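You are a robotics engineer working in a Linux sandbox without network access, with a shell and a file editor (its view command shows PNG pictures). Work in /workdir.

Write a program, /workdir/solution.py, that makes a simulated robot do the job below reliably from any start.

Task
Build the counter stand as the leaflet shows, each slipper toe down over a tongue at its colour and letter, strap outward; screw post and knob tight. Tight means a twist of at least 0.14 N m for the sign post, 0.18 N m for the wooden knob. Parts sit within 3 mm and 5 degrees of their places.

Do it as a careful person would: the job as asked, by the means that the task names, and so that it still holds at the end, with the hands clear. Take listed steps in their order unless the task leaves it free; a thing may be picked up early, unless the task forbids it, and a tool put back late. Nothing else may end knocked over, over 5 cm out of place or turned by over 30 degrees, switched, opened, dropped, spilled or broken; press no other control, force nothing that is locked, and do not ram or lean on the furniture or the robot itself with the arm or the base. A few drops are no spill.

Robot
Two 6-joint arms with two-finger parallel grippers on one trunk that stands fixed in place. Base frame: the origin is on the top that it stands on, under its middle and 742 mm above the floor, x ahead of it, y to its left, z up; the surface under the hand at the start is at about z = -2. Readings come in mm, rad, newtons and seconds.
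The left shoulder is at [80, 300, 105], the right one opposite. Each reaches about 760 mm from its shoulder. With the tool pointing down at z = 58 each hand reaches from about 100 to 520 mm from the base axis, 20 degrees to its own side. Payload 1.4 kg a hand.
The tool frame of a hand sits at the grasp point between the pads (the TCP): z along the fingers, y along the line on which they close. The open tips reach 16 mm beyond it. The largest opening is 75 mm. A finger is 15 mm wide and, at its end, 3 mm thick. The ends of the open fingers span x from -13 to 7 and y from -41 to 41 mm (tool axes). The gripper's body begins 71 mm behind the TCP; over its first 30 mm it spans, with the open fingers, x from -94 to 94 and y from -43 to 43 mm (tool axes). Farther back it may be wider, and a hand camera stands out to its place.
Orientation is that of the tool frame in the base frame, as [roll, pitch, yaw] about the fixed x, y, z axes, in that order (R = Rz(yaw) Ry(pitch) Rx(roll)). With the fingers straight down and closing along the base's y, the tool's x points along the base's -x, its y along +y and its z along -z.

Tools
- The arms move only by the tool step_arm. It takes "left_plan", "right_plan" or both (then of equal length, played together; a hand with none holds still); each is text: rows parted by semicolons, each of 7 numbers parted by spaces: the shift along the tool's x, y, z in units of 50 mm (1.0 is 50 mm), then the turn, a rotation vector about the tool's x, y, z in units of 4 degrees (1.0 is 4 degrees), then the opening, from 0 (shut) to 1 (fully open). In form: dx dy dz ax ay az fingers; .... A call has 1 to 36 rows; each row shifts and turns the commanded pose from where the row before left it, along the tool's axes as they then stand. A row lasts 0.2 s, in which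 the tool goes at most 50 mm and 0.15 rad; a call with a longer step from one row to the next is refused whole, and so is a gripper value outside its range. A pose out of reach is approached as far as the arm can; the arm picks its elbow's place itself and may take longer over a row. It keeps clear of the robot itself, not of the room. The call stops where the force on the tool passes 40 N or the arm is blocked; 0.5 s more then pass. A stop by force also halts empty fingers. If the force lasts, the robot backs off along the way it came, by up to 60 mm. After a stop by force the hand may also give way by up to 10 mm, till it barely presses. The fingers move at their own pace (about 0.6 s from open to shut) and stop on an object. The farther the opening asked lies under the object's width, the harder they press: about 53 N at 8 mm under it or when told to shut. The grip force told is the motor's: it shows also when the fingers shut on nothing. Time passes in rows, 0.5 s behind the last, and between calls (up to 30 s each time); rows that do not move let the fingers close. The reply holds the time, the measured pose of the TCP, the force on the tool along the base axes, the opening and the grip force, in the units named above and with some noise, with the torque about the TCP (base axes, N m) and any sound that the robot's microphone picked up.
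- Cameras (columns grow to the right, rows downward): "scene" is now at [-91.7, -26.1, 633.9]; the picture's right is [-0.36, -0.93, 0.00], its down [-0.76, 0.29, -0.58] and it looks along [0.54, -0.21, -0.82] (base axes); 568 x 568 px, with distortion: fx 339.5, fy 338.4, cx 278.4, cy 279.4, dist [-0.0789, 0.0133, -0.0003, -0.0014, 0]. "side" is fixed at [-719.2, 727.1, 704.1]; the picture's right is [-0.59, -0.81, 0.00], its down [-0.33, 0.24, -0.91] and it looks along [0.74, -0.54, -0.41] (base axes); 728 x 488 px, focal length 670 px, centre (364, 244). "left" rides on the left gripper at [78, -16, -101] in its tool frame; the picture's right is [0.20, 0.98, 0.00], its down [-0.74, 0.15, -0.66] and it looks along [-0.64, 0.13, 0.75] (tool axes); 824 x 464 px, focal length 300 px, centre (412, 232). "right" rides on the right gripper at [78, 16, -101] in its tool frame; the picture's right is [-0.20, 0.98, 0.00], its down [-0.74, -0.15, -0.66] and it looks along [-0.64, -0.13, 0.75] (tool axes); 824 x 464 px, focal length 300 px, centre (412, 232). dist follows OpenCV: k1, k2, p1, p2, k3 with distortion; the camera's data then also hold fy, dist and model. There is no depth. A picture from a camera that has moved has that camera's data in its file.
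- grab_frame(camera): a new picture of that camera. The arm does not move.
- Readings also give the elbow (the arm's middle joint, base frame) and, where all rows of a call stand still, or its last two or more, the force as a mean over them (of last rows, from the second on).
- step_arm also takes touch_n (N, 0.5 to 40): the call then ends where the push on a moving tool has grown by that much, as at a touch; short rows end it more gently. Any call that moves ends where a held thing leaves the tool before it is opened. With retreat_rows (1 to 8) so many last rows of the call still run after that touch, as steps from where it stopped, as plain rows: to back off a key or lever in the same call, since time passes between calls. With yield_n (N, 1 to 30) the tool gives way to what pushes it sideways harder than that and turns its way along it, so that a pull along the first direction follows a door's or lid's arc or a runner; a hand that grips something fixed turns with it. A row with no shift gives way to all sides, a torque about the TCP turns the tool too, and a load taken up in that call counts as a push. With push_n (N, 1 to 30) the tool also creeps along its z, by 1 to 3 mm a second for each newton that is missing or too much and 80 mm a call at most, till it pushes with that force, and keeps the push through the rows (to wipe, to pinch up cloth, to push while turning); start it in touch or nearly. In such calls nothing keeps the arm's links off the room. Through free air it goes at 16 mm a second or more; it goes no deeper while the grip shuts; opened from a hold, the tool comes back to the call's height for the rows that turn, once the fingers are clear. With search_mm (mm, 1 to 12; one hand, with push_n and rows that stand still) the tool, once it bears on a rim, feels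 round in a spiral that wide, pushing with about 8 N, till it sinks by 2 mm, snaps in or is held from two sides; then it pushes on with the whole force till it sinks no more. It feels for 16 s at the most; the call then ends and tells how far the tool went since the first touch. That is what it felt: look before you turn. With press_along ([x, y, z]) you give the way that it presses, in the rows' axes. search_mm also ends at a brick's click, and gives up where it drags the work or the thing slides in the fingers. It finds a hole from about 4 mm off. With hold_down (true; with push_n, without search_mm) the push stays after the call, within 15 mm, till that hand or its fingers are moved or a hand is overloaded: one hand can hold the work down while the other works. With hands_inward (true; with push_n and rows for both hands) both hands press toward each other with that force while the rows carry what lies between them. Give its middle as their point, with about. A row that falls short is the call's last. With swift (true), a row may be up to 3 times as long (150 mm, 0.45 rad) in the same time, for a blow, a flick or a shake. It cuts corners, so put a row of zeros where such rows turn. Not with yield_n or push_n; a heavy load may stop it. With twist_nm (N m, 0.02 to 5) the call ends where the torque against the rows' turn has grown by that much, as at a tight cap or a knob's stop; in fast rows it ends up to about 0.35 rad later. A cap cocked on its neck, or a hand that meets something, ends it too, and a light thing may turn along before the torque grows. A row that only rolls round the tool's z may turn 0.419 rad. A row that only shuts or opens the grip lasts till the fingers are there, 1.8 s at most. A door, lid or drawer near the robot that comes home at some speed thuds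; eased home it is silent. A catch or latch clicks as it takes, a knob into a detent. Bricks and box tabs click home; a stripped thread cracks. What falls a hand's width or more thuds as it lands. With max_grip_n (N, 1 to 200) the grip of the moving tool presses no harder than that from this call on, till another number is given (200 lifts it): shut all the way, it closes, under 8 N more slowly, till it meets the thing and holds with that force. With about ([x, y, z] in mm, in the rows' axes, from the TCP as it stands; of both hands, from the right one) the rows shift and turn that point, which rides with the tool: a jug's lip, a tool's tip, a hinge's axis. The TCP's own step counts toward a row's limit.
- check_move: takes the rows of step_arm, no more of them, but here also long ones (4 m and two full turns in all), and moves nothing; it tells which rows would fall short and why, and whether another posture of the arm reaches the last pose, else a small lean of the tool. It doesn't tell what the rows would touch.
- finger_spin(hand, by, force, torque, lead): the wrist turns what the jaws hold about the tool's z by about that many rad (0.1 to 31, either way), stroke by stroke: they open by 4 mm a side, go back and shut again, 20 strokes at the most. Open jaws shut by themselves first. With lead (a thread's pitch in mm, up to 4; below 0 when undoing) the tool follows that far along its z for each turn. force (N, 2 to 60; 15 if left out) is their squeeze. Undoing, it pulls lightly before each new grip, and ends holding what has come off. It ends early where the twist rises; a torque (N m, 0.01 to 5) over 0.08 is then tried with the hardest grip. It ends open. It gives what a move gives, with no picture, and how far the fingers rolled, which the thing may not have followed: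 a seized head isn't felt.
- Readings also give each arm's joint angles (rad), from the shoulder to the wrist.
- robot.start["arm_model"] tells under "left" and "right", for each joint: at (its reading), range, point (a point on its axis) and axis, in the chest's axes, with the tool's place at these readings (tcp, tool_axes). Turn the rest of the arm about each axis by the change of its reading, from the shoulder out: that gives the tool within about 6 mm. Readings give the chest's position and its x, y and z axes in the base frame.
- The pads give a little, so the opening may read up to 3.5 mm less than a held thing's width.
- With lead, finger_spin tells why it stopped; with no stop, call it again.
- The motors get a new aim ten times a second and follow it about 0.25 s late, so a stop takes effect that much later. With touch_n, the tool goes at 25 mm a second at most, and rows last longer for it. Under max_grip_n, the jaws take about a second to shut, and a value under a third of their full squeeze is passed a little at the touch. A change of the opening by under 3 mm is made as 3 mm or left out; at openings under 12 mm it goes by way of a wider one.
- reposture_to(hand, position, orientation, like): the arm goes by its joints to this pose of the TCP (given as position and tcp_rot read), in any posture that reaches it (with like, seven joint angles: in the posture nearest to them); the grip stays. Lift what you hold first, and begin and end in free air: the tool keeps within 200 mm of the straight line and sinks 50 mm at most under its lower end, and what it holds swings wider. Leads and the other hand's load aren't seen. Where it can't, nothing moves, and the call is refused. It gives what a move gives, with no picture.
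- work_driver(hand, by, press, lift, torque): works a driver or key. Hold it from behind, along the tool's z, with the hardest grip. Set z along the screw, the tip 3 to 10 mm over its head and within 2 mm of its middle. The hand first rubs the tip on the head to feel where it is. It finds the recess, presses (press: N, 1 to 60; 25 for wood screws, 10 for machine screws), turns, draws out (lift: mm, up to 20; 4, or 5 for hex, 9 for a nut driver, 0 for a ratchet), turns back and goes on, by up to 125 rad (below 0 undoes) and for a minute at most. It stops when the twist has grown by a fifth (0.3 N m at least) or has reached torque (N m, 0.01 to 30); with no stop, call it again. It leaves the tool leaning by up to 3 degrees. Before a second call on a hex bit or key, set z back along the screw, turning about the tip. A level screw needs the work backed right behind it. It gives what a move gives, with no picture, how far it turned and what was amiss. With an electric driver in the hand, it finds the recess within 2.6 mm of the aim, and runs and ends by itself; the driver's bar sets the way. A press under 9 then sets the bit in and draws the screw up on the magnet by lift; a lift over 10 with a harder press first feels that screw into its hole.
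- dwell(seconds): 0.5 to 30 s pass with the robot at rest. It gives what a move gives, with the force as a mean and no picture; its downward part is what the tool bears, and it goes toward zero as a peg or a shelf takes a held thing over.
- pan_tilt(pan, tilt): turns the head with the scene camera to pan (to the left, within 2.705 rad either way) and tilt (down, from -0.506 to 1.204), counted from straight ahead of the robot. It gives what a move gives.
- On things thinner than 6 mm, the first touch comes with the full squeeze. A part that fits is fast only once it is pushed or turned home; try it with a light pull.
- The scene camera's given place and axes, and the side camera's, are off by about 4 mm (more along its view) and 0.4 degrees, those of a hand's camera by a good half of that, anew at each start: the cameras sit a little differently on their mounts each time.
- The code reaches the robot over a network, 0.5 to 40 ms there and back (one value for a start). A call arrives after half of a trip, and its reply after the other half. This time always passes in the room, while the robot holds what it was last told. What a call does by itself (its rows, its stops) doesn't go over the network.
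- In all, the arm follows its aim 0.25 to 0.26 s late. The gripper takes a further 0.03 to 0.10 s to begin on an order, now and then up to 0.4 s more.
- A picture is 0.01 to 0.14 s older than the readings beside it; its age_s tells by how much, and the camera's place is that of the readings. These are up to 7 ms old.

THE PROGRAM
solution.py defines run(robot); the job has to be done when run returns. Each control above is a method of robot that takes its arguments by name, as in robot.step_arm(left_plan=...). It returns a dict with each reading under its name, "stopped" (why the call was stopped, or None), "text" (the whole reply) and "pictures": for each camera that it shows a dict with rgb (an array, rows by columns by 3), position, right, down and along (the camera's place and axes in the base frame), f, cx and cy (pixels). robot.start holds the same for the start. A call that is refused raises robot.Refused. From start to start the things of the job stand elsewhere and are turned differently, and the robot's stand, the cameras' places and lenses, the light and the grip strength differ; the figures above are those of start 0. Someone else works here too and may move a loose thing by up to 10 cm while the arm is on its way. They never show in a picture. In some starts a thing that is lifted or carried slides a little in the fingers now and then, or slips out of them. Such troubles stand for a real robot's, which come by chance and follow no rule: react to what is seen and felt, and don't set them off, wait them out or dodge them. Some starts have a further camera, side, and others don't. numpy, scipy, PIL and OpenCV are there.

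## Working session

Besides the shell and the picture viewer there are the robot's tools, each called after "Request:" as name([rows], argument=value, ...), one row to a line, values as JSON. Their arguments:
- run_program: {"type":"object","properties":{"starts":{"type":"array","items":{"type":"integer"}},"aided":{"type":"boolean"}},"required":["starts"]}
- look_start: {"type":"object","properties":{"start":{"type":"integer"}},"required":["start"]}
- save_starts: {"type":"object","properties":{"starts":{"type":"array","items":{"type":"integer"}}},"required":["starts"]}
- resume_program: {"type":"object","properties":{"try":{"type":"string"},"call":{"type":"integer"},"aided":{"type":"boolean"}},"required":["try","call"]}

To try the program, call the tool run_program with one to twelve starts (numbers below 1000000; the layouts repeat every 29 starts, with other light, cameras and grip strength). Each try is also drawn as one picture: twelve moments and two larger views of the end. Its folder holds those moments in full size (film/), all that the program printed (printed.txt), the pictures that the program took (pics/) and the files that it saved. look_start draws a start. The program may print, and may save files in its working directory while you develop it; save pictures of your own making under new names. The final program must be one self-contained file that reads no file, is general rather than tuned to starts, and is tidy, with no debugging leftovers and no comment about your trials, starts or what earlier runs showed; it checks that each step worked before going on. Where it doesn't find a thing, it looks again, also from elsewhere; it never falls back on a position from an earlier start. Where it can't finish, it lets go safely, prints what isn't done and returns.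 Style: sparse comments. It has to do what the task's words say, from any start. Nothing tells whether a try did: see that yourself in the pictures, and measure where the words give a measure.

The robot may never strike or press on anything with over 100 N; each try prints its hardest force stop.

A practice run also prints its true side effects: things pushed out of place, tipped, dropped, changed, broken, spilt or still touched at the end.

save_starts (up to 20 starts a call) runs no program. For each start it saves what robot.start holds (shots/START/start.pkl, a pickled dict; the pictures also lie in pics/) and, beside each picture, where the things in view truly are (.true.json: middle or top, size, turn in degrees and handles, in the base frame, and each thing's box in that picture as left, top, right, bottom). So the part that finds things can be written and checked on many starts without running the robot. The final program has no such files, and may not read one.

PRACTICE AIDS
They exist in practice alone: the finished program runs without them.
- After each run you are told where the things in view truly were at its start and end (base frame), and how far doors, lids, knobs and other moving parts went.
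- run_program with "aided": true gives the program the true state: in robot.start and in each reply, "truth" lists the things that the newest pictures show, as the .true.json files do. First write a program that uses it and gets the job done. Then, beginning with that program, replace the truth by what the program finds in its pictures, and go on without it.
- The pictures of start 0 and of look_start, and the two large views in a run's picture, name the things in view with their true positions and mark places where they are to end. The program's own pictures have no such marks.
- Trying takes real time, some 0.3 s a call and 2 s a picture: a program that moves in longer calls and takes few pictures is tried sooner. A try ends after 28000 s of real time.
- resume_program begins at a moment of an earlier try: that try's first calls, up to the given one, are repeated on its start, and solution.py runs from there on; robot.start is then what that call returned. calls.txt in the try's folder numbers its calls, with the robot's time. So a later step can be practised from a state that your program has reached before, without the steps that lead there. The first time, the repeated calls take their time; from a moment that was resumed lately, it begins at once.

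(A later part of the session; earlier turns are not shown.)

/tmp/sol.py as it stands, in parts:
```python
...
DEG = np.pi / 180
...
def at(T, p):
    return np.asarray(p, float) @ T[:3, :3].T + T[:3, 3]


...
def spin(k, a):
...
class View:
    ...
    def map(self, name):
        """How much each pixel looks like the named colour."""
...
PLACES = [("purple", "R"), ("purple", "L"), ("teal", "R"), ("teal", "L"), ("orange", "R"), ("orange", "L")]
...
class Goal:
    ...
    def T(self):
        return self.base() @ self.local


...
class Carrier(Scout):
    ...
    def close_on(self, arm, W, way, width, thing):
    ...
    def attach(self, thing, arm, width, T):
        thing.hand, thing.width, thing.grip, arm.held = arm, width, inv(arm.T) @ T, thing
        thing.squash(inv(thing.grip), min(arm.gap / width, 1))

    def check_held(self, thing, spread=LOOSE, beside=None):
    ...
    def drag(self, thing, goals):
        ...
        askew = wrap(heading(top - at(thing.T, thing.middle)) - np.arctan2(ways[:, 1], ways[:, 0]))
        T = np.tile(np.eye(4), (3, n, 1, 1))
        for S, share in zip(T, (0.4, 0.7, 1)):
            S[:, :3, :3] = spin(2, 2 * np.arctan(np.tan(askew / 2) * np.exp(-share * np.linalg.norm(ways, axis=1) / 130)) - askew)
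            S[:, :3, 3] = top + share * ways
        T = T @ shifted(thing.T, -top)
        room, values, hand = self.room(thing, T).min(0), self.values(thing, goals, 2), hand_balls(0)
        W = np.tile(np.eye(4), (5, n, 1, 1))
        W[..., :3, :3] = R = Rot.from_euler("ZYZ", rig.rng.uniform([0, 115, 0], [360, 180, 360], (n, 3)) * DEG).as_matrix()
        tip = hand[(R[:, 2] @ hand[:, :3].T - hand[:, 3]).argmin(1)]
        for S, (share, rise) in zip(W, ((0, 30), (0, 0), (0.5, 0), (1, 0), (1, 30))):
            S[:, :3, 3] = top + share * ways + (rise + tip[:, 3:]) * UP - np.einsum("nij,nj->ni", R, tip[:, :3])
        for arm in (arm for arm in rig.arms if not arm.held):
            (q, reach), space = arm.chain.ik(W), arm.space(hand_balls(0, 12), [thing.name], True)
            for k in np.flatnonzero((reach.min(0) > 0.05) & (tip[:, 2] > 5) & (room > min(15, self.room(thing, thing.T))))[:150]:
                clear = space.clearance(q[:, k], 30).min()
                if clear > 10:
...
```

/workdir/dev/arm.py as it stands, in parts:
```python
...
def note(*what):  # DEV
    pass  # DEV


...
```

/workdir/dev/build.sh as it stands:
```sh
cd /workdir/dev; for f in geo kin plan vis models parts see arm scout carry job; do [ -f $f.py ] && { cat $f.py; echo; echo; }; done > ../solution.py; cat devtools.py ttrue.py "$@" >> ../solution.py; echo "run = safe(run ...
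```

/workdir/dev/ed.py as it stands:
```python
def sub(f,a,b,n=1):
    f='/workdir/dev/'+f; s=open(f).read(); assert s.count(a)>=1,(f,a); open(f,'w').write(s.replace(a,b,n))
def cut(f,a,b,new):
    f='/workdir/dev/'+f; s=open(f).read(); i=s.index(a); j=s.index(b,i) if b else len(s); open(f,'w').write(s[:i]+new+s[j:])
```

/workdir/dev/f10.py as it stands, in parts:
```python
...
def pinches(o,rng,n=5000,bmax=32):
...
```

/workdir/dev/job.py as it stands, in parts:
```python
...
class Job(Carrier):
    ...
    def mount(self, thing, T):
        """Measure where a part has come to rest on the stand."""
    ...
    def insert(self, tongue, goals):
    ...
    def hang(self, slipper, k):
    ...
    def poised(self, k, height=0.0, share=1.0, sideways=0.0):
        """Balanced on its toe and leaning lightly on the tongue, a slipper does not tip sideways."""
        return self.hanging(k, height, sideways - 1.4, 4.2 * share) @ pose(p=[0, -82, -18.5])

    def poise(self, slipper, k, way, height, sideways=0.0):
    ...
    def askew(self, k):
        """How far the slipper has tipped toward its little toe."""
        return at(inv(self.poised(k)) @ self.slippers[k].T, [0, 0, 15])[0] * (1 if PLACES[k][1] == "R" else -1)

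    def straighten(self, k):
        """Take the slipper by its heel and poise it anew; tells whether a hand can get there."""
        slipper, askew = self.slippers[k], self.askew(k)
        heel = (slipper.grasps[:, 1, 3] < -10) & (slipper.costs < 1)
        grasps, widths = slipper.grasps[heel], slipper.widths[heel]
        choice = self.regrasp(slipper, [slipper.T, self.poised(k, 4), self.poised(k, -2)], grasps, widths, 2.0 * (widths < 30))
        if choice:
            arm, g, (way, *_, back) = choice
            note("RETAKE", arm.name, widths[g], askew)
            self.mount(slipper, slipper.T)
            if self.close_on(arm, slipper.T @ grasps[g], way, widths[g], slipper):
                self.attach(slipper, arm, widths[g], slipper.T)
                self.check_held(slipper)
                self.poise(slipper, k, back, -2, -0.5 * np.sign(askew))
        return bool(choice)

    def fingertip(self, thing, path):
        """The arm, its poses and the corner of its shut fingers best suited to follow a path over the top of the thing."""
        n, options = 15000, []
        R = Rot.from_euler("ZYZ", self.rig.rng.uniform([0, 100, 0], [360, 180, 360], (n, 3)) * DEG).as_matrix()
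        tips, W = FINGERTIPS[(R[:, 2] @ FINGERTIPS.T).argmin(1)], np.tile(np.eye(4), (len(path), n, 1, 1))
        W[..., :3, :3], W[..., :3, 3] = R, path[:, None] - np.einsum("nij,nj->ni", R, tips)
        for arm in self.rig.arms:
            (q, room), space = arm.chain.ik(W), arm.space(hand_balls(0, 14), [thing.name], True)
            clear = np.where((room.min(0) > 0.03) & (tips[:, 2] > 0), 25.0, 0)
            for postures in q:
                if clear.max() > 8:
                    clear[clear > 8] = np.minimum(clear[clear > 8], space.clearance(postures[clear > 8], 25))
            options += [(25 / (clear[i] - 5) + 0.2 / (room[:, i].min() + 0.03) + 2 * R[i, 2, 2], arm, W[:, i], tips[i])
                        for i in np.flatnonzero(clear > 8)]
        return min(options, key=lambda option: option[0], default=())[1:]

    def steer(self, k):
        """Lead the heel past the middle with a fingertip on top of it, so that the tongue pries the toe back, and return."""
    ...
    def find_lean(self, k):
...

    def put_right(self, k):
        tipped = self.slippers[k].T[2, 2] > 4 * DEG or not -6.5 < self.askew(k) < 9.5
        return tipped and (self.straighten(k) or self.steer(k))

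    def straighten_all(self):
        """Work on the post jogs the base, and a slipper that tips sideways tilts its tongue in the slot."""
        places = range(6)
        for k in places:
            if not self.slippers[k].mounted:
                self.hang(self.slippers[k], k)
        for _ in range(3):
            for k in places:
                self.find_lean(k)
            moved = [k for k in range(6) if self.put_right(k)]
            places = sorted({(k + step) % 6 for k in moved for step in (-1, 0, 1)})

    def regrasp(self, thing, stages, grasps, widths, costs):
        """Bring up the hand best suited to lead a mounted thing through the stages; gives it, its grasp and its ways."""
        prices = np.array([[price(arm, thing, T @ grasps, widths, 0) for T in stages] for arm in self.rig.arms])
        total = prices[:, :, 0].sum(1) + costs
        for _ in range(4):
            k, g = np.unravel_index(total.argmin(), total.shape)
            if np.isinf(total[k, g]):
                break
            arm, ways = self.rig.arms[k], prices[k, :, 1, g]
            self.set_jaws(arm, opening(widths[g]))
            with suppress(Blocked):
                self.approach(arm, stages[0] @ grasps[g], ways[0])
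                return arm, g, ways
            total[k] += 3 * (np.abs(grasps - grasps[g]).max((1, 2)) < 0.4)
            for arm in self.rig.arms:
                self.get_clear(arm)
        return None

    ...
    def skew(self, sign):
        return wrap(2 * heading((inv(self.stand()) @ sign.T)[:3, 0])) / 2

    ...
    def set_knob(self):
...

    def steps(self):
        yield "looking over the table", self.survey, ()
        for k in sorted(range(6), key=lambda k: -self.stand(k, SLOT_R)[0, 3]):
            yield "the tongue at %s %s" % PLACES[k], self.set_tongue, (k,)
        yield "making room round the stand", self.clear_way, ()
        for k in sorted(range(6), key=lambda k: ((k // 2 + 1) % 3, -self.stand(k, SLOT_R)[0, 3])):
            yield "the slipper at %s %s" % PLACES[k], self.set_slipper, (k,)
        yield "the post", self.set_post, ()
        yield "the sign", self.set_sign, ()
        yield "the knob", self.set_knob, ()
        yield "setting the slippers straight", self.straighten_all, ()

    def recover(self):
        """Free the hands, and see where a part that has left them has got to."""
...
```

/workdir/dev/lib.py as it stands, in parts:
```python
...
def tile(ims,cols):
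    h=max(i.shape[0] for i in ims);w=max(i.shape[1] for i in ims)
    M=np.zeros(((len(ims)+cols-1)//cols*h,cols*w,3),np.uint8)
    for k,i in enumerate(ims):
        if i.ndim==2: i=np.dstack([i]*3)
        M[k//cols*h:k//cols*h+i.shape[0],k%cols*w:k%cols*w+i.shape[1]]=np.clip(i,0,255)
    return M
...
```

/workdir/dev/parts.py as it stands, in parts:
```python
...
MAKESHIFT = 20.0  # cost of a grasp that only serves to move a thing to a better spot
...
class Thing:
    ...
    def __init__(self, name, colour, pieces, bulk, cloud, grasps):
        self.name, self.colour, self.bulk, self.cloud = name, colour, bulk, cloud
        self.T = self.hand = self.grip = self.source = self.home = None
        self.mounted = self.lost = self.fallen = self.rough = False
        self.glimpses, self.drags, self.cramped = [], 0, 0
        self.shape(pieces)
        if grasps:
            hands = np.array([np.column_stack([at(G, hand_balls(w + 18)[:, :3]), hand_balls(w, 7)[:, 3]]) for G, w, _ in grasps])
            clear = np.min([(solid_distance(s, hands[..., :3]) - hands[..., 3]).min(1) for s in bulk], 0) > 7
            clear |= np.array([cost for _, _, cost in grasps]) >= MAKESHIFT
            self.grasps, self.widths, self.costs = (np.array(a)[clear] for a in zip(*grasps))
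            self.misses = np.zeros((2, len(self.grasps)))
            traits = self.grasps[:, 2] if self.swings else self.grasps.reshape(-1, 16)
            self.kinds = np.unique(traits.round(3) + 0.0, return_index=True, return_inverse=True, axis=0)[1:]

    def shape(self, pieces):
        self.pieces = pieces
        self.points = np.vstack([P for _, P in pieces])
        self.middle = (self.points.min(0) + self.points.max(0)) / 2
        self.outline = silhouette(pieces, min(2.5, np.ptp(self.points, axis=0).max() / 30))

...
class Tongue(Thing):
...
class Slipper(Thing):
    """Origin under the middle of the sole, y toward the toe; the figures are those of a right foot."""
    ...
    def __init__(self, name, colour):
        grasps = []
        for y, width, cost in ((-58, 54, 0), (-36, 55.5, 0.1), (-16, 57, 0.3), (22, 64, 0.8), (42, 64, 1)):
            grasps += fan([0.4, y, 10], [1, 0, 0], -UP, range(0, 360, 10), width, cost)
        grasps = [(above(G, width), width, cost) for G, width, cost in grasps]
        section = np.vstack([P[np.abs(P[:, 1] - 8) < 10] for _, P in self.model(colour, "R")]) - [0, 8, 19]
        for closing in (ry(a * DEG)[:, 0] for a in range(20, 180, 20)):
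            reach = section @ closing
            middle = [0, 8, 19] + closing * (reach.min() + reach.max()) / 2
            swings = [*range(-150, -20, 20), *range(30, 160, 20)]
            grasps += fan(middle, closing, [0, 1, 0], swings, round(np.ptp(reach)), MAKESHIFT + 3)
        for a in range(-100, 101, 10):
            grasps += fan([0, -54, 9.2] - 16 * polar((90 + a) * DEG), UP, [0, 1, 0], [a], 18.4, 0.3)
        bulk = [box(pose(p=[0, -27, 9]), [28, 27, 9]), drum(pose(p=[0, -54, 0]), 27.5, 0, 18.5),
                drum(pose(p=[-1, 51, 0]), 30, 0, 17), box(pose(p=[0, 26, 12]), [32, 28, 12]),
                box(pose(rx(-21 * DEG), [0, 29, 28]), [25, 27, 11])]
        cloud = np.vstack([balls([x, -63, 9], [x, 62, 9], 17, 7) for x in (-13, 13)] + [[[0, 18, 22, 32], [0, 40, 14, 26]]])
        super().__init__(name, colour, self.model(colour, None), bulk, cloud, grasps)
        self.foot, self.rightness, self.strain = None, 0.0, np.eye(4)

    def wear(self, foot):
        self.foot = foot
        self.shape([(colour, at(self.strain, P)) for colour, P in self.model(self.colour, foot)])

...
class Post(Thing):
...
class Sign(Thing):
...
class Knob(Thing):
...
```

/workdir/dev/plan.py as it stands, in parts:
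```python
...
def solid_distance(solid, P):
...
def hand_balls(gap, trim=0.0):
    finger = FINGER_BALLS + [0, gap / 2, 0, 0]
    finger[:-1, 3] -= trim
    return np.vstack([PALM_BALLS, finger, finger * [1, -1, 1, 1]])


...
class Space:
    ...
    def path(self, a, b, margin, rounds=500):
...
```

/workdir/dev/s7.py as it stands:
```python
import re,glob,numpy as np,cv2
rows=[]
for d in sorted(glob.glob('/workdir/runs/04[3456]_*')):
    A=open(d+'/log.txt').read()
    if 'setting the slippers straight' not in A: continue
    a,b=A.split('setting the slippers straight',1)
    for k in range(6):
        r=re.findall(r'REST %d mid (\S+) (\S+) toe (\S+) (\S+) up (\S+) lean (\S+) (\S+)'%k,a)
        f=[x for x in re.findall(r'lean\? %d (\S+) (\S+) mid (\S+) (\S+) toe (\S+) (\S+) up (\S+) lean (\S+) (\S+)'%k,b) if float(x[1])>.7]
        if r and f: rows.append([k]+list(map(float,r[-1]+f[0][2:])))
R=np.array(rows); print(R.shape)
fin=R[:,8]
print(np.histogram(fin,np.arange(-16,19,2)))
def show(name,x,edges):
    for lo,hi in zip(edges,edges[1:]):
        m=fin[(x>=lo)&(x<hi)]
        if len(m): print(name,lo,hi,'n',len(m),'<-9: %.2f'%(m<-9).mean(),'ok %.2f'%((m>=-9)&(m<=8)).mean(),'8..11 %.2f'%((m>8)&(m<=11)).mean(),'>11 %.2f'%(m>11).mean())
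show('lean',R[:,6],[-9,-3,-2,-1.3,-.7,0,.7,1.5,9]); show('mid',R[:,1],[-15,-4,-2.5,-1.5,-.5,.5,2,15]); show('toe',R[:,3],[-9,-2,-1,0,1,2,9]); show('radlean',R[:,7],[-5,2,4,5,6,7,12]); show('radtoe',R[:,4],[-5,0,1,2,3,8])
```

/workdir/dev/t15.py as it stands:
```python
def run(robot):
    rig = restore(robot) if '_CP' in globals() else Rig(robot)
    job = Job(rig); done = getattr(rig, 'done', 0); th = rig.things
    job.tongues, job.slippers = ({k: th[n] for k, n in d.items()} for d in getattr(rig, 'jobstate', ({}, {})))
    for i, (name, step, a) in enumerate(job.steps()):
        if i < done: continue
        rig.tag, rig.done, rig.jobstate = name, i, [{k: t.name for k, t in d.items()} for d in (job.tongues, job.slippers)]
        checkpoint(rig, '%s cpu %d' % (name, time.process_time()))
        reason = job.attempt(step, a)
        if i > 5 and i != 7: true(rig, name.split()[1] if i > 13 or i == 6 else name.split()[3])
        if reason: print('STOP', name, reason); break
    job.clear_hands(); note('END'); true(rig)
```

```bash
cd /workdir/dev; grep -E "lean\?|RETAKE|REST|ROCK|pressed|  led|  left|TROUBLE|TRUE.*tongue|Error" ../runs/051_start181/log.txt | cut -c1-150 | tail -n +8 | grep -v "lean? [02]"
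```

```text
2179.8 ROCK 1 right 1 [0.38 0.91 -0.18] [7.0 -2.0 16.0] 1.61
2197.6   led [-0.8 -1.5 -6.5] -7.2 7.9 t97
2199.9   left -11.2 8.5 t97
2202.3 ROCK 3 right 1 [0.77 0.16 -0.62] [7.0 2.0 16.0] -2.13
2225.8   led [0.3 0.6 -8.2] -0.5 9.3 t97 | -1.4 3.5 t4
2228.1   left 12.6 8.9 t96 | 3.7 3.1 t5
2230.4 ROCK 4 right 1 [0.46 0.29 -0.84] [7.0 2.0 16.0] -1.76
2243.6   led [-0.9 0.2 -5.8] 1.9 10.0 t96 | 0.8 3.1 t3
2246.0   left 0.6 10.6 t96 | 0.8 3.1 t3
2248.3 ROCK 5 right 1 [0.51 0.13 -0.85] [7.0 -2.0 16.0] -2.27
2265.3   led [1.8 -2.4 -6.1] -8.2 8.7 t97 | -3.0 3.4 t5
2267.7   left 11.0 8.1 t95 | 2.6 2.6 t5
2278.7 lean? 1 95.98 0.81 mid -10.8 9.5 toe 4.0 -0.0 up -0.6 lean -10.5 6.7 yaw -0.0  true -11.2 8.5 t98
2292.8 lean? 3 138.16 0.92 mid 13.1 8.9 toe -3.9 -0.8 up -0.1 lean 13.5 6.3 yaw -6.1  true 12.6 8.9 t96 | 3.7 3.1 t5
2298.7 lean? 4 99.80 0.92 mid -1.4 8.1 toe 4.3 1.2 up -0.7 lean -3.4 5.0 yaw -2.9  true 0.6 10.6 t96 | 0.8 3.1 t3
2303.7 lean? 5 79.89 0.96 mid 11.7 8.9 toe -3.7 -0.3 up -0.8 lean 12.3 6.0 yaw -5.9  true 11.0 8.1 t95 | 2.6 2.6 t5
2303.7 ROCK 1 right 0.50 [0.39 0.89 -0.24] [7.0 -2.0 16.0] 1.67
2318.3   led [-1.3 0.3 -8.6] -6.2 7.5 t97
2320.7   left -11.2 8.5 t98
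2323.0 ROCK 3 right 1 [0.75 -0.07 -0.65] [0.0 2.0 15.4] -1.52
2340.0   led [0.2 -2.0 -6.6] -5.6 9.7 t98 | -2.5 4.3 t5
2342.3   left -5.6 9.7 t97 | -2.4 3.3 t4
2344.7 ROCK 5 right 1 [0.50 0.06 -0.87] [7.0 -2.0 16.0] -1.44
2362.0   led [1.5 -2.1 -5.3] -6.0 9.1 t97 | -2.4 2.6 t4
2364.4   left -4.6 8.9 t97 | -1.6 3.2 t3
2375.4 lean? 1 116.31 0.82 mid -11.3 9.1 toe 3.9 -1.0 up -0.3 lean -10.5 7.3 yaw -1.2  true -11.2 8.5 t98
2391.3 lean? 3 115.77 0.83 mid -4.5 9.2 toe -1.1 -0.7 up -0.9 lean -2.0 7.0 yaw -1.7  true -3.6 10.0 t97 | -1.4 3.5 t4
2396.7 lean? 4 124.94 0.85 mid -0.3 9.9 toe 4.7 0.6 up -0.4 lean -3.5 6.6 yaw -0.3  true -0.3 10.2 t97 | 0.8 3.1 t3
2400.2 lean? 5 113.33 0.87 mid -3.6 8.8 toe -2.5 -0.2 up -0.4 lean -0.4 6.4 yaw -2.0  true -4.6 8.9 t97 | -1.6 3.2 t3
2400.2 ROCK 1 right 1 [0.36 0.92 -0.19] [7.0 -2.0 16.0] 1.61
2414.7   led [2.9 1.1 -7.0] -5.4 9.4 t98
2417.1   left -9.9 9.1 t98
2427.7 TRUE wooden tongue 0 [84.6 -0.3 39.0] yaw 0.00 tilt 3
2427.7 TRUE wooden tongue 3 [85.6 -0.4 39.0] yaw 0.00 tilt 3
2427.7 TRUE wooden tongue 5 [84.4 -1.0 39.0] yaw 0.00 tilt 3
2427.7 TRUE wooden tongue 4 [85.1 -0.8 39.0] yaw 0.00 tilt 3
```

```bash
cd /workdir/dev; cat > e.py <<'E'
from ed import *
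sub('parts.py','''    def wear(self, foot):''','''    def pinches(self, rng, n=3000):
        """Grasps on the heel with their widths and costs; while the slipper stands on its toe, skew ones serve too."""
        turns, back = rng.uniform([-50, -30, -190], [50, 30, 10], (n, 3)) * DEG, rng.uniform(0, 10, n)
        G = np.tile(np.eye(4), (n, 1, 1))
        G[:, :3, :3] = Rot.from_euler("ZYX", turns).as_matrix() @ spin(2, rng.choice([-90, 90], n) * DEG)
        G[:, :3, 3] = [0, -54, 9] - back[:, None] * G[:, :3, 2]
        plain = (self.grasps[:, 1, 3] < -10) & (self.costs < 1)
        costs = np.r_[3 * (self.widths[plain] < 30), np.abs(turns[:, 0]) + 7 * turns[:, 1] ** 2 + back / 12]
        return np.concatenate([self.grasps[plain], G]), np.r_[self.widths[plain], np.full(n, 54)], costs

    def wear(self, foot):''')
sub('job.py','''        heel = (slipper.grasps[:, 1, 3] < -10) & (slipper.costs < 1)
        grasps, widths = slipper.grasps[heel], slipper.widths[heel]
        choice = self.regrasp(slipper, [slipper.T, self.poised(k, 4), self.poised(k, -2)], grasps, widths, 2.0 * (widths < 30))
''','''        grasps, widths, costs = slipper.pinches(self.rig.rng)
        choice = self.regrasp(slipper, [slipper.T, self.poised(k, 4), self.poised(k, -2)], grasps, widths, costs)
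''')
sub('job.py','''note("RETAKE", arm.name, widths[g], askew)''','''note("RETAKE", arm.name, grasps[g][:3, 1], grasps[g][:3, 2], costs[g], widths[g], askew)''')
E
python3 e.py; python3 - <<'E'
import sys; sys.path.insert(0,'.')
from lib import *
o=Slipper('a','teal'); G,w,c=o.pinches(np.random.default_rng(0)); G=G[-3000:]
h=hand_balls(70,7); P=h[:,:3]@np.swapaxes(G[:,:3,:3],1,2)+G[:,None,:3,3]
d=np.min([(solid_distance(b,P)-h[:,3]).min(1) for b in o.bulk],0); print(np.percentile(d,[0,1,5,10,25,50]),G[:,1,2].min(),G[:,1,2].mean()); print(G[np.argsort(d)[:5],:3,1:3].reshape(5,-1).round(2))
E
cat > t23.py <<'E'
_pin = Slipper.pinches
def _pin2(self, rng):
    G, w, c = _pin(self, rng)
    return G, w, np.where(w < 30, np.inf, 3 * np.abs(c - rng.uniform(1.8, 3)))
Slipper.pinches = _pin2
_sa = Job.straighten_all
def _sa2(self):
    for k in (3, 4, 5, 0, 3, 4, 5, 0, 3, 4, 5, 0):
        self.find_lean(k); t = time.process_time(); self.straighten(k); note('cpu', time.process_time() - t)
Job.straighten_all = _sa2
E
sh build.sh cp.py t15.py t23.py
```

```text
[-12.45  -6.08  -3.91  -2.39   0.83   5.08] -0.4589697508865919 0.4969854455571549
[[-0.63 -0.25 -0.66 -0.32  0.4  -0.91]
 [-0.69 -0.12 -0.65 -0.34  0.32 -0.93]
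 [-0.75  0.11  0.61 -0.26 -0.26 -0.96]
 [-0.77  0.18  0.55 -0.28 -0.32 -0.94]
 [-0.6  -0.34 -0.69 -0.23  0.4  -0.91]]
```

```bash
cd /workdir/dev; python3 - <<'E'
import sys; sys.path.insert(0,'.')
from lib import *
print([len(t.grasps) for t in (Slipper('a','teal'),Tongue('t'),Sign(),Knob(),Post())])
E
cat > e.py <<'E'
from ed import *
cut('parts.py','''            hands = np.array([np.column_stack([at(G, hand_balls(w + 18)''','''            self.misses = np.zeros''','''            grasps, widths, costs = map(np.array, zip(*grasps))
            clear = (self.leeway(grasps, widths) > 7) | (costs >= MAKESHIFT)
            self.grasps, self.widths, self.costs = grasps[clear], widths[clear], costs[clear]
''')
sub('parts.py','''    def shape(self, pieces):''','''    def leeway(self, grasps, widths):
        """How far the open hand stays from the thing in each grasp."""
        hands = np.array([at(G, hand_balls(width + 18)[:, :3]) for G, width in zip(grasps, widths)])
        return np.min([(solid_distance(solid, hands) - hand_balls(0, 7)[:, 3]).min(1) for solid in self.bulk], 0)

    def shape(self, pieces):''')
sub('parts.py','''        costs = np.r_[3 * (self.widths[plain] < 30), np.abs(turns[:, 0]) + 7 * turns[:, 1] ** 2 + back / 12]
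        return np.concatenate([self.grasps[plain], G]), np.r_[self.widths[plain], np.full(n, 54)], costs
''','''        grasps, widths = np.concatenate([self.grasps[plain], G]), np.r_[self.widths[plain], np.full(n, 54)]
        costs = np.r_[3 * (self.widths[plain] < 30), np.abs(turns[:, 0]) + 7 * turns[:, 1] ** 2 + back / 12]
        clear = self.leeway(grasps, widths) > 5
        return grasps[clear], widths[clear], costs[clear]
''')
E
python3 e.py; python3 - <<'E'
import sys; sys.path.insert(0,'.')
from lib import *
print([len(t.grasps) for t in (Slipper('a','teal'),Tongue('t'),Sign(),Knob(),Post())], len(Slipper('a','teal').pinches(np.random.default_rng(0))[0]))
E
sh build.sh cp.py t15.py t23.py
```

```text
[508, 384, 604, 576, 432]
[508, 384, 604, 576, 432] 1837
```

Request:
resume_program(try="046_start181", call=1078, aided=true)

```text
start 181: the program ran to its end; ended at 2562 s after 257 calls; force stops 0; side effects: none; picture: runs/052_start181/film.png
truly, at the start (base frame, mm): stand base middle [538.0, -187.0, 14.0], turned -83.0 degrees; small orange right-foot slipper middle [389.0, -574.0, 18.0], turned 16.0 degrees; small orange left-foot slipper middle [455.0, 202.0, 18.0], turned 180.0 degrees; small purple right-foot slipper middle [188.0, 226.0, 18.0], turned -26.0 degrees; small purple left-foot slipper middle [548.0, -430.0, 18.0], turned 175.0 degrees; small teal right-foot slipper middle [173.0, -592.0, 18.0], turned -161.0 degrees; small teal left-foot slipper middle [350.0, 182.0, 18.0], turned -161.0 degrees; wooden tongue middle [209.0, 25.0, 60.0], turned -84.0 degrees; wooden tongue middle [243.0, 28.0, 60.0], turned -84.0 degrees; wooden tongue middle [283.0, 33.0, 60.0], turned -84.0 degrees; wooden tongue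 middle [328.0, 38.0, 60.0], turned -84.0 degrees; wooden tongue middle [368.0, 42.0, 60.0], turned -84.0 degrees; wooden tongue middle [402.0, 46.0, 60.0], turned -84.0 degrees; stand sign middle [219.0, -414.0, 19.0], turned 75.0 degrees; sign post middle [411.0, -403.0, 133.0], turned -74.0 degrees; wooden knob middle [136.0, -214.0, 8.0], turned -134.0 degrees
truly, at the end (base frame, mm): stand base middle [539.0, -187.0, 14.0], turned -83.0 degrees; small orange right-foot slipper middle [455.0, -141.0, 100.0], turned 67.0 degrees; small orange left-foot slipper middle [459.0, -229.0, 101.0], turned 130.0 degrees; small purple right-foot slipper middle [553.0, -279.0, 101.0], turned -168.0 degrees; small purple left-foot slipper middle [621.0, -234.0, 99.0], turned -114.0 degrees; small teal right-foot slipper middle [621.0, -140.0, 98.0], turned -47.0 degrees; small teal left-foot slipper middle [530.0, -92.0, 100.0], turned 7.0 degrees; wooden tongue middle [550.0, -271.0, 61.0], turned -173.0 degrees; wooden tongue middle [528.0, -103.0, 61.0], turned -173.0 degrees; wooden tongue middle [471.0, -233.0, 62.0], turned -53.0 degrees; wooden tongue middle [461.0, -152.0, 61.0], turned -113.0 degrees; stand sign middle [539.0, -186.0, 237.0], turned -84.0 degrees; sign post middle [539.0, -187.0, 147.0], turned -20.0 degrees; wooden knob middle [539.0, -187.0, 276.0], turned 66.0 degrees
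```

```bash
cd /workdir/dev; grep -E "RETAKE|REST|closed|lowered|SLID|cpu|TROUBLE|TRUE.*tongue|Error" ../runs/052_start181/log.txt | cut -c1-130
```

```text
2115.6 CHECKPOINT 1078 setting the slippers straight cpu 0
2128.6 RETAKE left [0.90 0.28 0.35] [0.20 0.44 -0.88] 0.16 54.00 15.62
2136.7 closed 54.00 54.00 10.40 [0.2 -0.9 -3.8] [-4.4 0.2 -1.7 0.3 -0.2 1.1]
2142.5 lowered 54.00 54.00 mid -4.9 11.4 toe -2.9 5.8 up 3.1 lean -1.3 3.9 yaw -0.7
2146.0 REST 3 mid -3.7 10.5 toe -2.6 2.4 up -0.2 lean -1.0 5.7 yaw 1.0  true -4.8 10.8 t96 | -0.4 3.6 t3
2146.0 cpu 2.22
2169.9 RETAKE left [0.86 0.24 -0.45] [-0.49 0.14 -0.86] 0.07 54.00 -9.65
2177.8 closed 47.80 54.00 3.80 [1.2 0.7 -4.4] [0.2 0.3 -1.6 0.3 0.2 0.7]
2182.4 lowered 54.00 47.80 mid 3.5 7.7 toe 5.8 1.2 up 0.9 lean -1.7 4.6 yaw 0.3
2185.8 REST 4 mid 1.5 9.0 toe 0.7 1.6 up 0.1 lean 0.5 5.2 yaw 0.2  true 1.9 10.0 t97 | 0.8 3.1 t3
2185.8 cpu 1.99
2206.8 RETAKE right [0.88 -0.05 -0.47] [-0.41 0.43 -0.80] 0.10 54.00 15.79
2216.4 closed 35.20 54.00 5.60 [-0.6 0.3 -2.3] [-2.5 1.4 0.3 -0.2 -0.5 0.6]
2216.4 SLID orange slipper 2 [2.1 2.1 1.3 -0.8 -4.2 0.2] 0.13 0.11
2216.4 TROUBLE the orange slipper 2 is not in the hand as expected
2240.0 RETAKE left [0.83 0.29 0.48] [0.40 0.28 -0.87] 0.27 54.00 -2.80
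2249.2 closed 35.00 54.00 5.90 [-2.1 -0.5 -2.8] [-1.8 0.4 -1.5 -0.0 0.3 0.6]
2251.4 lowered 54.00 32.00 mid -2.5 9.8 toe -1.5 4.7 up -1.7 lean -0.7 3.6 yaw -0.2
2254.9 REST 3 mid -13.3 6.2 toe -0.4 4.0 up 0.9 lean -8.4 1.8 yaw -3.9  true -11.3 7.0 t96 | -1.4 3.5 t4
2254.9 cpu 1.95
2270.6 RETAKE left [0.85 0.25 -0.45] [-0.52 0.37 -0.77] 0.09 54.00 2.95
2278.2 closed 50.40 54.00 3.00 [0.7 0.8 -3.1] [-0.4 0.2 -1.3 0.4 -0.0 0.8]
2281.6 lowered 54.00 50.40 mid 1.5 9.5 toe 5.1 3.4 up -0.8 lean -2.6 4.3 yaw 0.6
2285.1 REST 4 mid -1.3 7.3 toe 0.1 2.5 up 0.4 lean -1.1 3.4 yaw 0.3  true 1.0 9.6 t96 | 0.8 3.1 t3
2285.1 cpu 1.81
2302.8 RETAKE right [0.86 -0.32 -0.40] [-0.09 0.67 -0.73] 0.13 54.00 16.00
2310.3 closed 58.00 54.00 9.40 [-0.8 0.4 -3.0] [-1.6 -2.9 1.1 0.4 -0.5 -0.4]
2316.1 lowered 54.00 55.60 mid 0.3 7.2 toe 3.9 0.8 up 1.1 lean -2.5 4.5 yaw 0.0
2324.9 REST 5 mid 13.7 12.0 toe -6.4 3.0 up 1.6 lean 14.2 6.5 yaw 0.4  true 12.6 9.3 t95 | 2.6 2.6 t5
2324.9 cpu 2.69
2330.8 cpu 0.78
2344.4 RETAKE left [0.85 -0.25 0.46] [0.51 0.21 -0.83] 0.18 54.00 -9.45
2352.3 closed 54.20 54.00 8.10 [1.2 -1.3 -3.3] [2.3 -0.5 -0.1 -0.1 0.3 -0.8]
2356.1 lowered 54.00 54.40 mid -0.8 8.0 toe 0.6 1.6 up 0.3 lean -0.9 4.5 yaw -0.1
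2359.6 REST 3 mid -0.7 9.5 toe 0.0 1.9 up 0.3 lean -0.6 5.3 yaw 0.6  true 1.3 10.6 t96 | 0.7 2.7 t3
2359.6 cpu 1.66
2375.2 RETAKE right [0.93 -0.07 0.37] [0.33 0.64 -0.69] 0.03 54.00 1.51
2383.3 closed 51.40 54.00 13.10 [-0.9 -1.0 -1.9] [-0.66 0.69 0.47 -0.38 -0.03 -0.23]
2386.1 lowered 54.00 53.00 mid -2.4 6.9 toe -0.0 0.5 up 0.8 lean -1.7 4.5 yaw 0.2
2389.6 REST 4 mid -3.0 10.6 toe 0.9 2.8 up -0.6 lean -2.4 5.6 yaw -1.6  true -2.6 10.3 t97 | 0.8 3.1 t3
2389.6 cpu 1.70
2399.1 RETAKE right [0.85 -0.32 -0.41] [-0.28 0.38 -0.88] 0.05 54.00 16.41
2405.8 closed 56.00 54.00 6.90 [-0.3 0.4 -1.6] [-3.6 -0.7 0.1 0.6 -0.5 -0.3]
2411.5 lowered 54.00 56.00 mid -2.0 6.7 toe 1.2 0.5 up -0.9 lean -2.2 4.4 yaw 0.1
2415.0 REST 5 mid -3.2 9.5 toe 0.7 2.0 up -1.3 lean -2.6 5.3 yaw -0.9  true -3.8 9.5 t96 | -1.0 2.4 t3
2415.0 cpu 1.55
2427.9 RETAKE right [0.75 0.46 -0.47] [-0.66 0.49 -0.57] 0.32 54.00 -3.49
2434.3 closed 55.20 54.00 6.60 [1.4 -0.1 -0.9] [0.19 0.72 0.18 -0.19 -0.40 0.93]
2437.5 lowered 54.00 50.40 mid -2.6 4.4 toe -1.2 -2.5 up 1.9 lean -0.9 4.9 yaw -0.5
2441.0 REST 0 mid -4.3 5.8 toe -1.3 3.7 up -0.5 lean -1.7 1.5 yaw -1.9  true -2.9 5.7 t96 | 0.2 1.6 t3
2441.0 cpu 1.48
2456.9 RETAKE left [0.86 0.14 0.50] [0.46 0.24 -0.85] 0.16 54.00 2.41
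2465.4 closed 51.60 54.00 10.80 [0.9 0.4 -3.5] [-1.1 1.0 -0.7 -0.1 -0.3 -0.1]
2467.7 lowered 54.00 52.20 mid -1.6 10.6 toe 1.4 4.9 up -1.8 lean -2.2 4.0 yaw 0.2
2471.1 REST 3 mid -3.9 9.9 toe -1.5 2.8 up 0.2 lean -1.7 5.0 yaw 0.1  true -2.6 10.1 t97 | 0.7 2.7 t3
2471.1 cpu 1.96
2479.0 RETAKE left [0.87 0.05 -0.49] [-0.47 0.36 -0.80] 0.09 54.00 -1.86
2487.2 closed 52.20 54.00 11.40 [2.7 1.0 -3.7] [1.5 0.6 -1.9 -0.1 0.4 0.2]
2489.8 lowered 54.00 52.80 mid 0.6 9.0 toe 1.7 2.9 up -1.8 lean -0.7 4.2 yaw -0.2
2493.3 REST 4 mid 1.1 10.1 toe 0.4 0.2 up -1.0 lean 0.6 7.0 yaw -0.3  true 1.0 9.6 t96 | 0.8 3.1 t3
2493.3 cpu 1.92
2504.6 RETAKE right [0.89 0.13 0.43] [0.17 0.78 -0.61] 0.05 54.00 -1.77
2514.0 closed 3.20 54.00 9.00 [0.80 0.05 -0.41] [3.5 -8.9 1.5 1.9 1.2 -0.8]
2517.4 cpu 1.11
2533.7 RETAKE right [0.84 0.38 -0.39] [-0.54 0.50 -0.67] 0.00 54.00 0.74
2541.3 closed 55.00 54.00 9.90 [0.3 1.3 -2.1] [0.4 -0.7 1.6 0.1 0.3 0.3]
2544.2 lowered 54.00 55.20 mid -3.0 7.8 toe -0.4 2.2 up 0.3 lean -1.9 4.0 yaw 0.2
2548.0 REST 0 mid -3.8 7.4 toe -0.3 2.6 up -0.2 lean -2.3 3.4 yaw -0.5  true -2.7 7.7 t96 | -0.7 2.7 t3
2548.0 cpu 1.69
2562.2 TRUE wooden tongue 0 [84.7 0.7 39.0] yaw 0.00 tilt 3
2562.2 TRUE wooden tongue 3 [84.7 0.7 39.0] yaw 0.00 tilt 3
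2562.2 TRUE wooden tongue 5 [82.0 -4.2 40.0] yaw 0.00 tilt 4
2562.2 TRUE wooden tongue 4 [85.5 -1.7 39.0] yaw 0.00 tilt 3
```

```bash
cd /workdir/dev; cat > e.py <<'E'
from ed import *
sub('parts.py','rng.uniform([-50, -30, -190], [50, 30, 10], (n, 3))','rng.uniform([-50, -15, -190], [50, 15, 10], (n, 3))')
sub('parts.py','7 * turns[:, 1] ** 2','20 * turns[:, 1] ** 2')
E
python3 e.py; cat > t23.py <<'E'
_pin = Slipper.pinches
def _pin2(self, rng):
    G, w, c = _pin(self, rng)
    return G, w, np.where(w < 30, np.inf, 20 * np.abs(np.abs(G[:, 1, 1]) - rng.uniform(0.45, 0.75)) + 20 * np.abs(np.abs(G[:, 2, 1]) - rng.uniform(0.1, 0.26)))
Slipper.pinches = _pin2
_sa = Job.straighten_all
def _sa2(self):
    for k in (3, 4, 5, 0) * 4:
        self.find_lean(k); self.straighten(k)
Job.straighten_all = _sa2
E
sh build.sh cp.py t15.py t23.py
```

```text
(no output)
```

Request:
resume_program(try="046_start181", call=1078, aided=true)

```text
start 181: the program ran to its end; ended at 3104 s after 525 calls; force stops 0; side effects: none; picture: runs/053_start181/film.png
truly, at the start (base frame, mm): stand base middle [538.0, -187.0, 14.0], turned -83.0 degrees; small orange right-foot slipper middle [389.0, -574.0, 18.0], turned 16.0 degrees; small orange left-foot slipper middle [455.0, 202.0, 18.0], turned 180.0 degrees; small purple right-foot slipper middle [188.0, 226.0, 18.0], turned -26.0 degrees; small purple left-foot slipper middle [548.0, -430.0, 18.0], turned 175.0 degrees; small teal right-foot slipper middle [173.0, -592.0, 18.0], turned -161.0 degrees; small teal left-foot slipper middle [350.0, 182.0, 18.0], turned -161.0 degrees; wooden tongue middle [209.0, 25.0, 60.0], turned -84.0 degrees; wooden tongue middle [243.0, 28.0, 60.0], turned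 -84.0 degrees; wooden tongue middle [283.0, 33.0, 60.0], turned -84.0 degrees; wooden tongue middle [328.0, 38.0, 60.0], turned -84.0 degrees; wooden tongue middle [368.0, 42.0, 60.0], turned -84.0 degrees; wooden tongue middle [402.0, 46.0, 60.0], turned -84.0 degrees; stand sign middle [219.0, -414.0, 19.0], turned 75.0 degrees; sign post middle [411.0, -403.0, 133.0], turned -74.0 degrees; wooden knob middle [136.0, -214.0, 8.0], turned -134.0 degrees
truly, at the end (base frame, mm): stand base middle [539.0, -187.0, 14.0], turned -83.0 degrees; small orange right-foot slipper middle [468.0, -166.0, 104.0], turned 64.0 degrees; small orange left-foot slipper middle [463.0, -243.0, 100.0], turned 128.0 degrees; small purple right-foot slipper middle [560.0, -280.0, 99.0], turned -171.0 degrees; small purple left-foot slipper middle [622.0, -233.0, 99.0], turned -113.0 degrees; small teal right-foot slipper middle [621.0, -140.0, 98.0], turned -46.0 degrees; small teal left-foot slipper middle [528.0, -92.0, 101.0], turned 7.0 degrees; wooden tongue middle [550.0, -270.0, 61.0], turned -173.0 degrees; wooden tongue middle [528.0, -102.0, 61.0], turned -173.0 degrees; wooden tongue middle [471.0, -237.0, 61.0], turned -53.0 degrees; wooden tongue middle [466.0, -156.0, 61.0], turned -113.0 degrees; stand sign middle [539.0, -186.0, 237.0], turned -84.0 degrees; sign post middle [539.0, -187.0, 147.0], turned -20.0 degrees; wooden knob middle [539.0, -187.0, 276.0], turned 66.0 degrees
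```

```bash
cd /workdir/dev; grep -E "RETAKE|REST|closed|SLID|cpu|TROUBLE|TRUE.*tongue|Error" ../runs/053_start181/log.txt | sed 's/\(closed [^[]*\)\[.*/\1/' | cut -c1-130
```

```text
2115.6 CHECKPOINT 1078 setting the slippers straight cpu 1
2130.4 RETAKE left [0.89 0.41 0.21] [0.16 0.16 -0.97] 1.31 54.00 15.70
2138.0 closed 58.40 54.00 7.80 
2147.9 REST 3 mid -3.1 10.3 toe -3.1 2.4 up -0.9 lean -0.2 5.6 yaw 1.1  true -3.6 10.0 t96 | -0.4 3.6 t3
2172.1 RETAKE left [0.85 -0.49 -0.20] [-0.23 -0.00 -0.97] 0.48 54.00 -9.38
2180.3 closed 58.80 54.00 8.70 
2180.3 SLID orange slipper 1 [4.1 0.7 13.5 -2.5 -0.3 2.3] 0.21 0.07
2180.3 TROUBLE the orange slipper 1 is not in the hand as expected
2206.2 RETAKE left [0.87 0.44 0.22] [0.06 0.35 -0.94] 4.82 54.00 -2.50
2214.4 closed 49.20 54.00 18.80 
2220.1 REST 3 mid -1.6 10.8 toe -1.5 1.9 up -0.7 lean -0.3 6.3 yaw 1.0  true -1.7 10.2 t96 | 0.6 3.7 t3
2262.7 RETAKE left [0.88 -0.46 -0.15] [-0.16 0.01 -0.99] 5.12 54.00 -11.80
2268.9 closed 60.40 54.00 6.70 
2284.1 RETAKE right [0.92 -0.30 0.26] [0.39 0.64 -0.66] 7.83 54.00 14.71
2291.7 closed 57.40 54.00 10.00 
2302.1 REST 5 mid -5.6 9.9 toe -2.2 1.1 up 0.0 lean -2.5 6.2 yaw 0.7  true -5.8 10.5 t96 | -1.0 2.4 t3
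2324.0 RETAKE right [-0.85 -0.50 -0.18] [-0.50 0.87 -0.06] 1.52 54.00 -2.59
2331.5 closed 55.60 54.00 4.60 
2337.8 REST 0 mid -9.1 9.0 toe 4.2 1.5 up 1.5 lean -9.4 5.3 yaw 0.0  true -9.5 9.6 t96 | -0.8 1.7 t3
2352.8 RETAKE left [0.87 0.48 0.14] [0.11 0.08 -0.99] 3.17 54.00 -0.57
2360.1 closed 57.20 54.00 4.70 
2365.8 REST 3 mid 0.4 9.8 toe -0.5 2.3 up -0.2 lean 0.3 5.3 yaw 1.5  true 0.3 10.5 t98 | 0.6 3.7 t3
2387.2 RETAKE right [0.86 -0.47 0.18] [0.26 0.12 -0.96] 1.07 54.00 -3.46
2395.1 closed 59.00 54.00 9.00 
2418.2 RETAKE left [0.87 -0.42 0.26] [0.43 0.38 -0.82] 5.91 54.00 1.58
2426.2 closed 53.20 54.00 4.50 
2432.5 REST 3 mid -0.8 7.3 toe -0.3 -1.3 up -0.4 lean -0.6 6.1 yaw 1.0  true -2.5 9.1 t97 | 0.6 3.7 t3
2457.7 RETAKE right [0.77 0.59 0.26] [-0.46 0.78 -0.41] 2.16 54.00 -2.27
2463.2 closed 61.60 54.00 8.20 
2486.7 RETAKE right [-0.84 0.50 0.20] [0.52 0.85 0.07] 0.83 54.00 1.29
2494.3 closed 54.40 54.00 4.30 
2494.3 SLID teal slipper 1 [-5.2 -4.8 7.2 -3.3 -5.6 -11.4] 0.28 0.21
2494.3 TROUBLE the teal slipper 1 is not in the hand as expected
2523.5 RETAKE left [0.87 -0.45 0.20] [0.42 0.45 -0.79] 4.16 54.00 0.95
2530.8 closed 58.00 54.00 2.70 
2537.2 REST 3 mid 0.1 10.7 toe 0.0 1.3 up -0.8 lean -0.1 6.7 yaw 0.6  true 0.5 9.5 t98 | -0.4 3.6 t3
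2559.1 RETAKE right [0.89 0.42 0.17] [-0.16 0.64 -0.75] 4.05 54.00 0.61
2566.4 closed 53.60 54.00 5.70 
2572.3 REST 5 mid -3.4 9.3 toe 0.0 1.9 up -0.4 lean -2.4 5.2 yaw 0.1  true -4.4 10.3 t96 | -0.2 3.0 t3
2591.2 RETAKE left [0.85 0.47 0.22] [0.24 0.02 -0.97] 0.07 54.00 4.12
2597.6 closed 54.40 54.00 5.30 
2603.9 REST 3 mid -0.8 9.6 toe -0.1 2.2 up -0.4 lean -0.6 5.2 yaw 0.4  true -0.7 10.3 t96 | 0.6 3.7 t3
2617.3 RETAKE right [0.89 -0.44 -0.14] [-0.11 0.09 -0.99] 2.86 54.00 -0.38
2624.6 closed 62.80 54.00 7.20 
2645.4 RETAKE left [0.89 -0.43 -0.16] [0.14 0.59 -0.80] 4.91 54.00 -0.31
2652.7 closed 59.40 54.00 9.30 
2682.5 RETAKE right [0.88 -0.46 0.09] [0.30 0.42 -0.85] 5.47 54.00 -1.50
2689.4 closed 61.00 54.00 8.40 
2728.9 RETAKE left [0.88 -0.46 -0.11] [0.19 0.55 -0.81] 1.57 54.00 -6.19
2734.6 closed 58.00 54.00 4.80 
2734.6 SLID teal slipper 1 [-3.4 8.8 7.9 5.9 -2.4 0.8] 0.32 0.32
2734.6 TROUBLE the teal slipper 1 is not in the hand as expected
2779.5 RETAKE left [0.89 -0.40 0.19] [0.28 0.16 -0.95] 5.15 54.00 -10.02
2786.5 closed 60.00 54.00 11.20 
2823.7 RETAKE right [0.86 -0.46 0.20] [0.28 0.10 -0.96] 6.07 54.00 -5.30
2830.8 closed 57.80 54.00 3.50 
2837.4 REST 5 mid 1.4 10.1 toe 2.4 2.8 up -0.7 lean -0.6 5.2 yaw -0.7  true 1.2 9.5 t97 | -0.2 3.0 t3
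2879.4 RETAKE left [0.91 -0.38 0.16] [0.33 0.46 -0.83] 4.59 54.00 -8.96
2885.8 closed 53.40 54.00 4.00 
2893.5 REST 3 mid 1.0 10.2 toe 1.2 1.8 up -0.6 lean -0.3 5.9 yaw 0.8  true 0.5 9.5 t98 | 0.6 3.7 t3
2916.6 RETAKE right [0.88 0.42 0.21] [-0.03 0.49 -0.87] 1.67 54.00 5.17
2922.3 closed 52.20 54.00 4.70 
2928.8 REST 5 mid -1.8 6.1 toe -0.3 2.5 up -1.2 lean -0.8 2.5 yaw -1.3  true -3.0 10.1 t95 | -0.2 3.0 t3
2947.8 RETAKE left [0.89 -0.44 0.11] [0.32 0.43 -0.84] 2.52 54.00 2.57
2953.5 closed 51.60 54.00 4.90 
2960.8 REST 3 mid 0.5 9.2 toe -1.6 3.5 up -0.5 lean 1.1 4.0 yaw 2.0  true 1.3 10.6 t96 | -0.4 3.6 t3
2990.6 RETAKE right [0.78 0.57 0.26] [-0.48 0.81 -0.35] 5.05 54.00 -0.16
2996.3 closed 58.40 54.00 9.60 
3002.4 REST 5 mid -1.1 6.7 toe 1.1 0.1 up 1.2 lean -0.4 4.7 yaw -5.7  true -1.6 4.9 t94 | 0.2 0.8 t1
3034.4 RETAKE left [0.86 0.48 0.16] [0.12 0.12 -0.99] 0.78 54.00 2.76
3042.0 closed 52.60 54.00 3.70 
3048.3 REST 3 mid -0.1 9.5 toe -0.3 2.1 up -0.5 lean -0.1 5.2 yaw 1.2  true -0.7 10.3 t96 | 0.6 3.7 t3
3072.1 RETAKE right [0.90 -0.43 0.11] [0.32 0.46 -0.83] 5.66 54.00 3.10
3078.4 closed 57.60 54.00 14.40 
3085.3 REST 5 mid -1.5 10.1 toe 1.8 2.6 up -1.1 lean -2.4 5.3 yaw 0.6  true -1.0 9.1 t97 | -1.0 2.4 t3
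3103.5 TRUE wooden tongue 0 [83.7 0.8 39.0] yaw 0.00 tilt 3
3103.5 TRUE wooden tongue 3 [85.7 0.6 39.0] yaw 0.00 tilt 3
3103.5 TRUE wooden tongue 5 [84.4 -1.0 39.0] yaw 0.00 tilt 3
3103.5 TRUE wooden tongue 4 [79.3 -0.0 39.0] yaw 0.00 tilt 3
```

```bash
cd /workdir/dev; cat > e.py <<'E'
from ed import *
cut('parts.py','    def pinches(self','    def wear(self, foot):','')
cut('parts.py','    def leeway(self','    def shape(self, pieces):','')
sub('parts.py','''            clear = (self.leeway(grasps, widths) > 7) | (costs >= MAKESHIFT)
''','''            hands = np.array([at(G, hand_balls(width + 18)[:, :3]) for G, width in zip(grasps, widths)])
            clear = np.min([(solid_distance(solid, hands) - hand_balls(0, 7)[:, 3]).min(1) for solid in bulk], 0) > 7
            clear |= costs >= MAKESHIFT
''')
cut('job.py','    def straighten(self, k):','    def fingertip(self','''    def tipped(self, k):
        return self.slippers[k].T[2, 2] > 4 * DEG or not -6.5 < self.askew(k) < 9.5

    def straighten(self, k):
        """Take the slipper by its heel and poise it anew; tells whether a hand can get there."""
        slipper = self.slippers[k]
        heel = (slipper.grasps[:, 1, 3] < -10) & (slipper.costs < 1)
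        grasps, widths = slipper.grasps[heel], slipper.widths[heel]
        choice = self.regrasp(slipper, [slipper.T, self.poised(k, 4), self.poised(k, -2)], grasps, widths, 2.0 * (widths < 30))
        if choice:
            arm, g, (way, *_, back) = choice
            note("RETAKE", arm.name, slipper.trim, widths[g], self.askew(k))
            self.mount(slipper, slipper.T)
            if self.close_on(arm, slipper.T @ grasps[g], way, widths[g], slipper):
                self.attach(slipper, arm, widths[g], slipper.T)
                self.check_held(slipper)
                self.poise(slipper, k, back, -2, slipper.trim * (widths[g] < 30))
                if abs(self.askew(k)) > 5:
                    slipper.trim -= 1.4 * np.sign(self.askew(k))
        return bool(choice)

''')
sub('job.py','uniform([0, 100, 0], [360, 180, 360]','uniform([0, 115, 0], [360, 180, 360]')
cut('job.py','    def put_right(self, k):','    def regrasp(self','''    def straighten_all(self):
        """Work on the post jogs the base, and a slipper that tips sideways tilts its tongue in the slot."""
        for k in range(6):
            if not self.slippers[k].mounted:
                self.hang(self.slippers[k], k)
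        for k in range(6):
            self.find_lean(k)
        for _ in range(5):
            moved = [k for k in filter(self.tipped, range(6)) if self.straighten(k) or self.steer(k)]
            for k in sorted({(k + step) % 6 for k in moved for step in (-1, 0, 1)}):
                self.find_lean(k)
            if not moved:
                break
        for k in filter(self.tipped, range(6)):
            print("The slipper at %s %s still leans." % PLACES[k])

''')
sub('job.py','''    def steps(self):''','''    def check_sign(self):
        sign = self.rig.things["sign"]
        self.mount(sign, sign.T)
        note("SIGN AT END", self.skew(sign) / DEG)
        if abs(self.skew(sign)) > 4.5 * DEG:
            self.set_knob()

    def steps(self):''')
sub('job.py','''self.straighten_all, ()
''','''self.straighten_all, ()
        yield "a last look at the sign", self.check_sign, ()
''')
sub('parts.py','self.foot, self.rightness, self.strain = None, 0.0, np.eye(4)','self.foot, self.rightness, self.strain, self.trim = None, 0.0, np.eye(4), 0.0')
E
python3 e.py; python3 - <<'E'
import sys; sys.path.insert(0,'.')
from lib import *
print([len(t.grasps) for t in (Slipper('a','teal'),Tongue('t'),Sign(),Knob(),Post())])
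E
python3 final.py /tmp/sol.py; sh build.sh t15.py; python3 -c "
used={34,35,38,39,41,44,47,51,58,62,63,65,68,71,72,73,77,78,80,85,90,94,98,100,101,102,106,107,109,112,116,117,118,120,121,122,124,125,126,128,132,133,134,136,137,139,140,142,143,144,146,148,152,156,158,160,162,164,165,166,167,169,170,172,181,191}
un=[116,117,118,120,121,122,124,125,126,128,132,133,134,137,139,140,142,143,144,146,162,136,148,152,181,169,172,165,166,191,158,167,170,164,156,160]
import collections; c=collections.Counter(s%29 for s in un); print(sorted((c[l],l) for l in range(29)))"
```

```text
[508, 384, 604, 576, 432]
unused local squash {'G', 'share'}
unused local gripped {'G'}
unused local through {'aim'}
unused attrs set()
unused consts {'INTER_LINEAR', 'MORPH_TOPHAT', 'COLOR_RGB2HSV', 'INTER_NEAREST', 'BORDER_REPLICATE', 'TCP'}
2863 lines; longest 130 ; over 130: 0
[(0, 14), (1, 0), (1, 2), (1, 3), (1, 4), (1, 5), (1, 6), (1, 8), (1, 9), (1, 10), (1, 11), (1, 12), (1, 13), (1, 15), (1, 16), (1, 18), (1, 19), (1, 22), (1, 23), (1, 25), (1, 26), (1, 28), (2, 1), (2, 7), (2, 20), (2, 21), (2, 24), (2, 27), (3, 17)]
```

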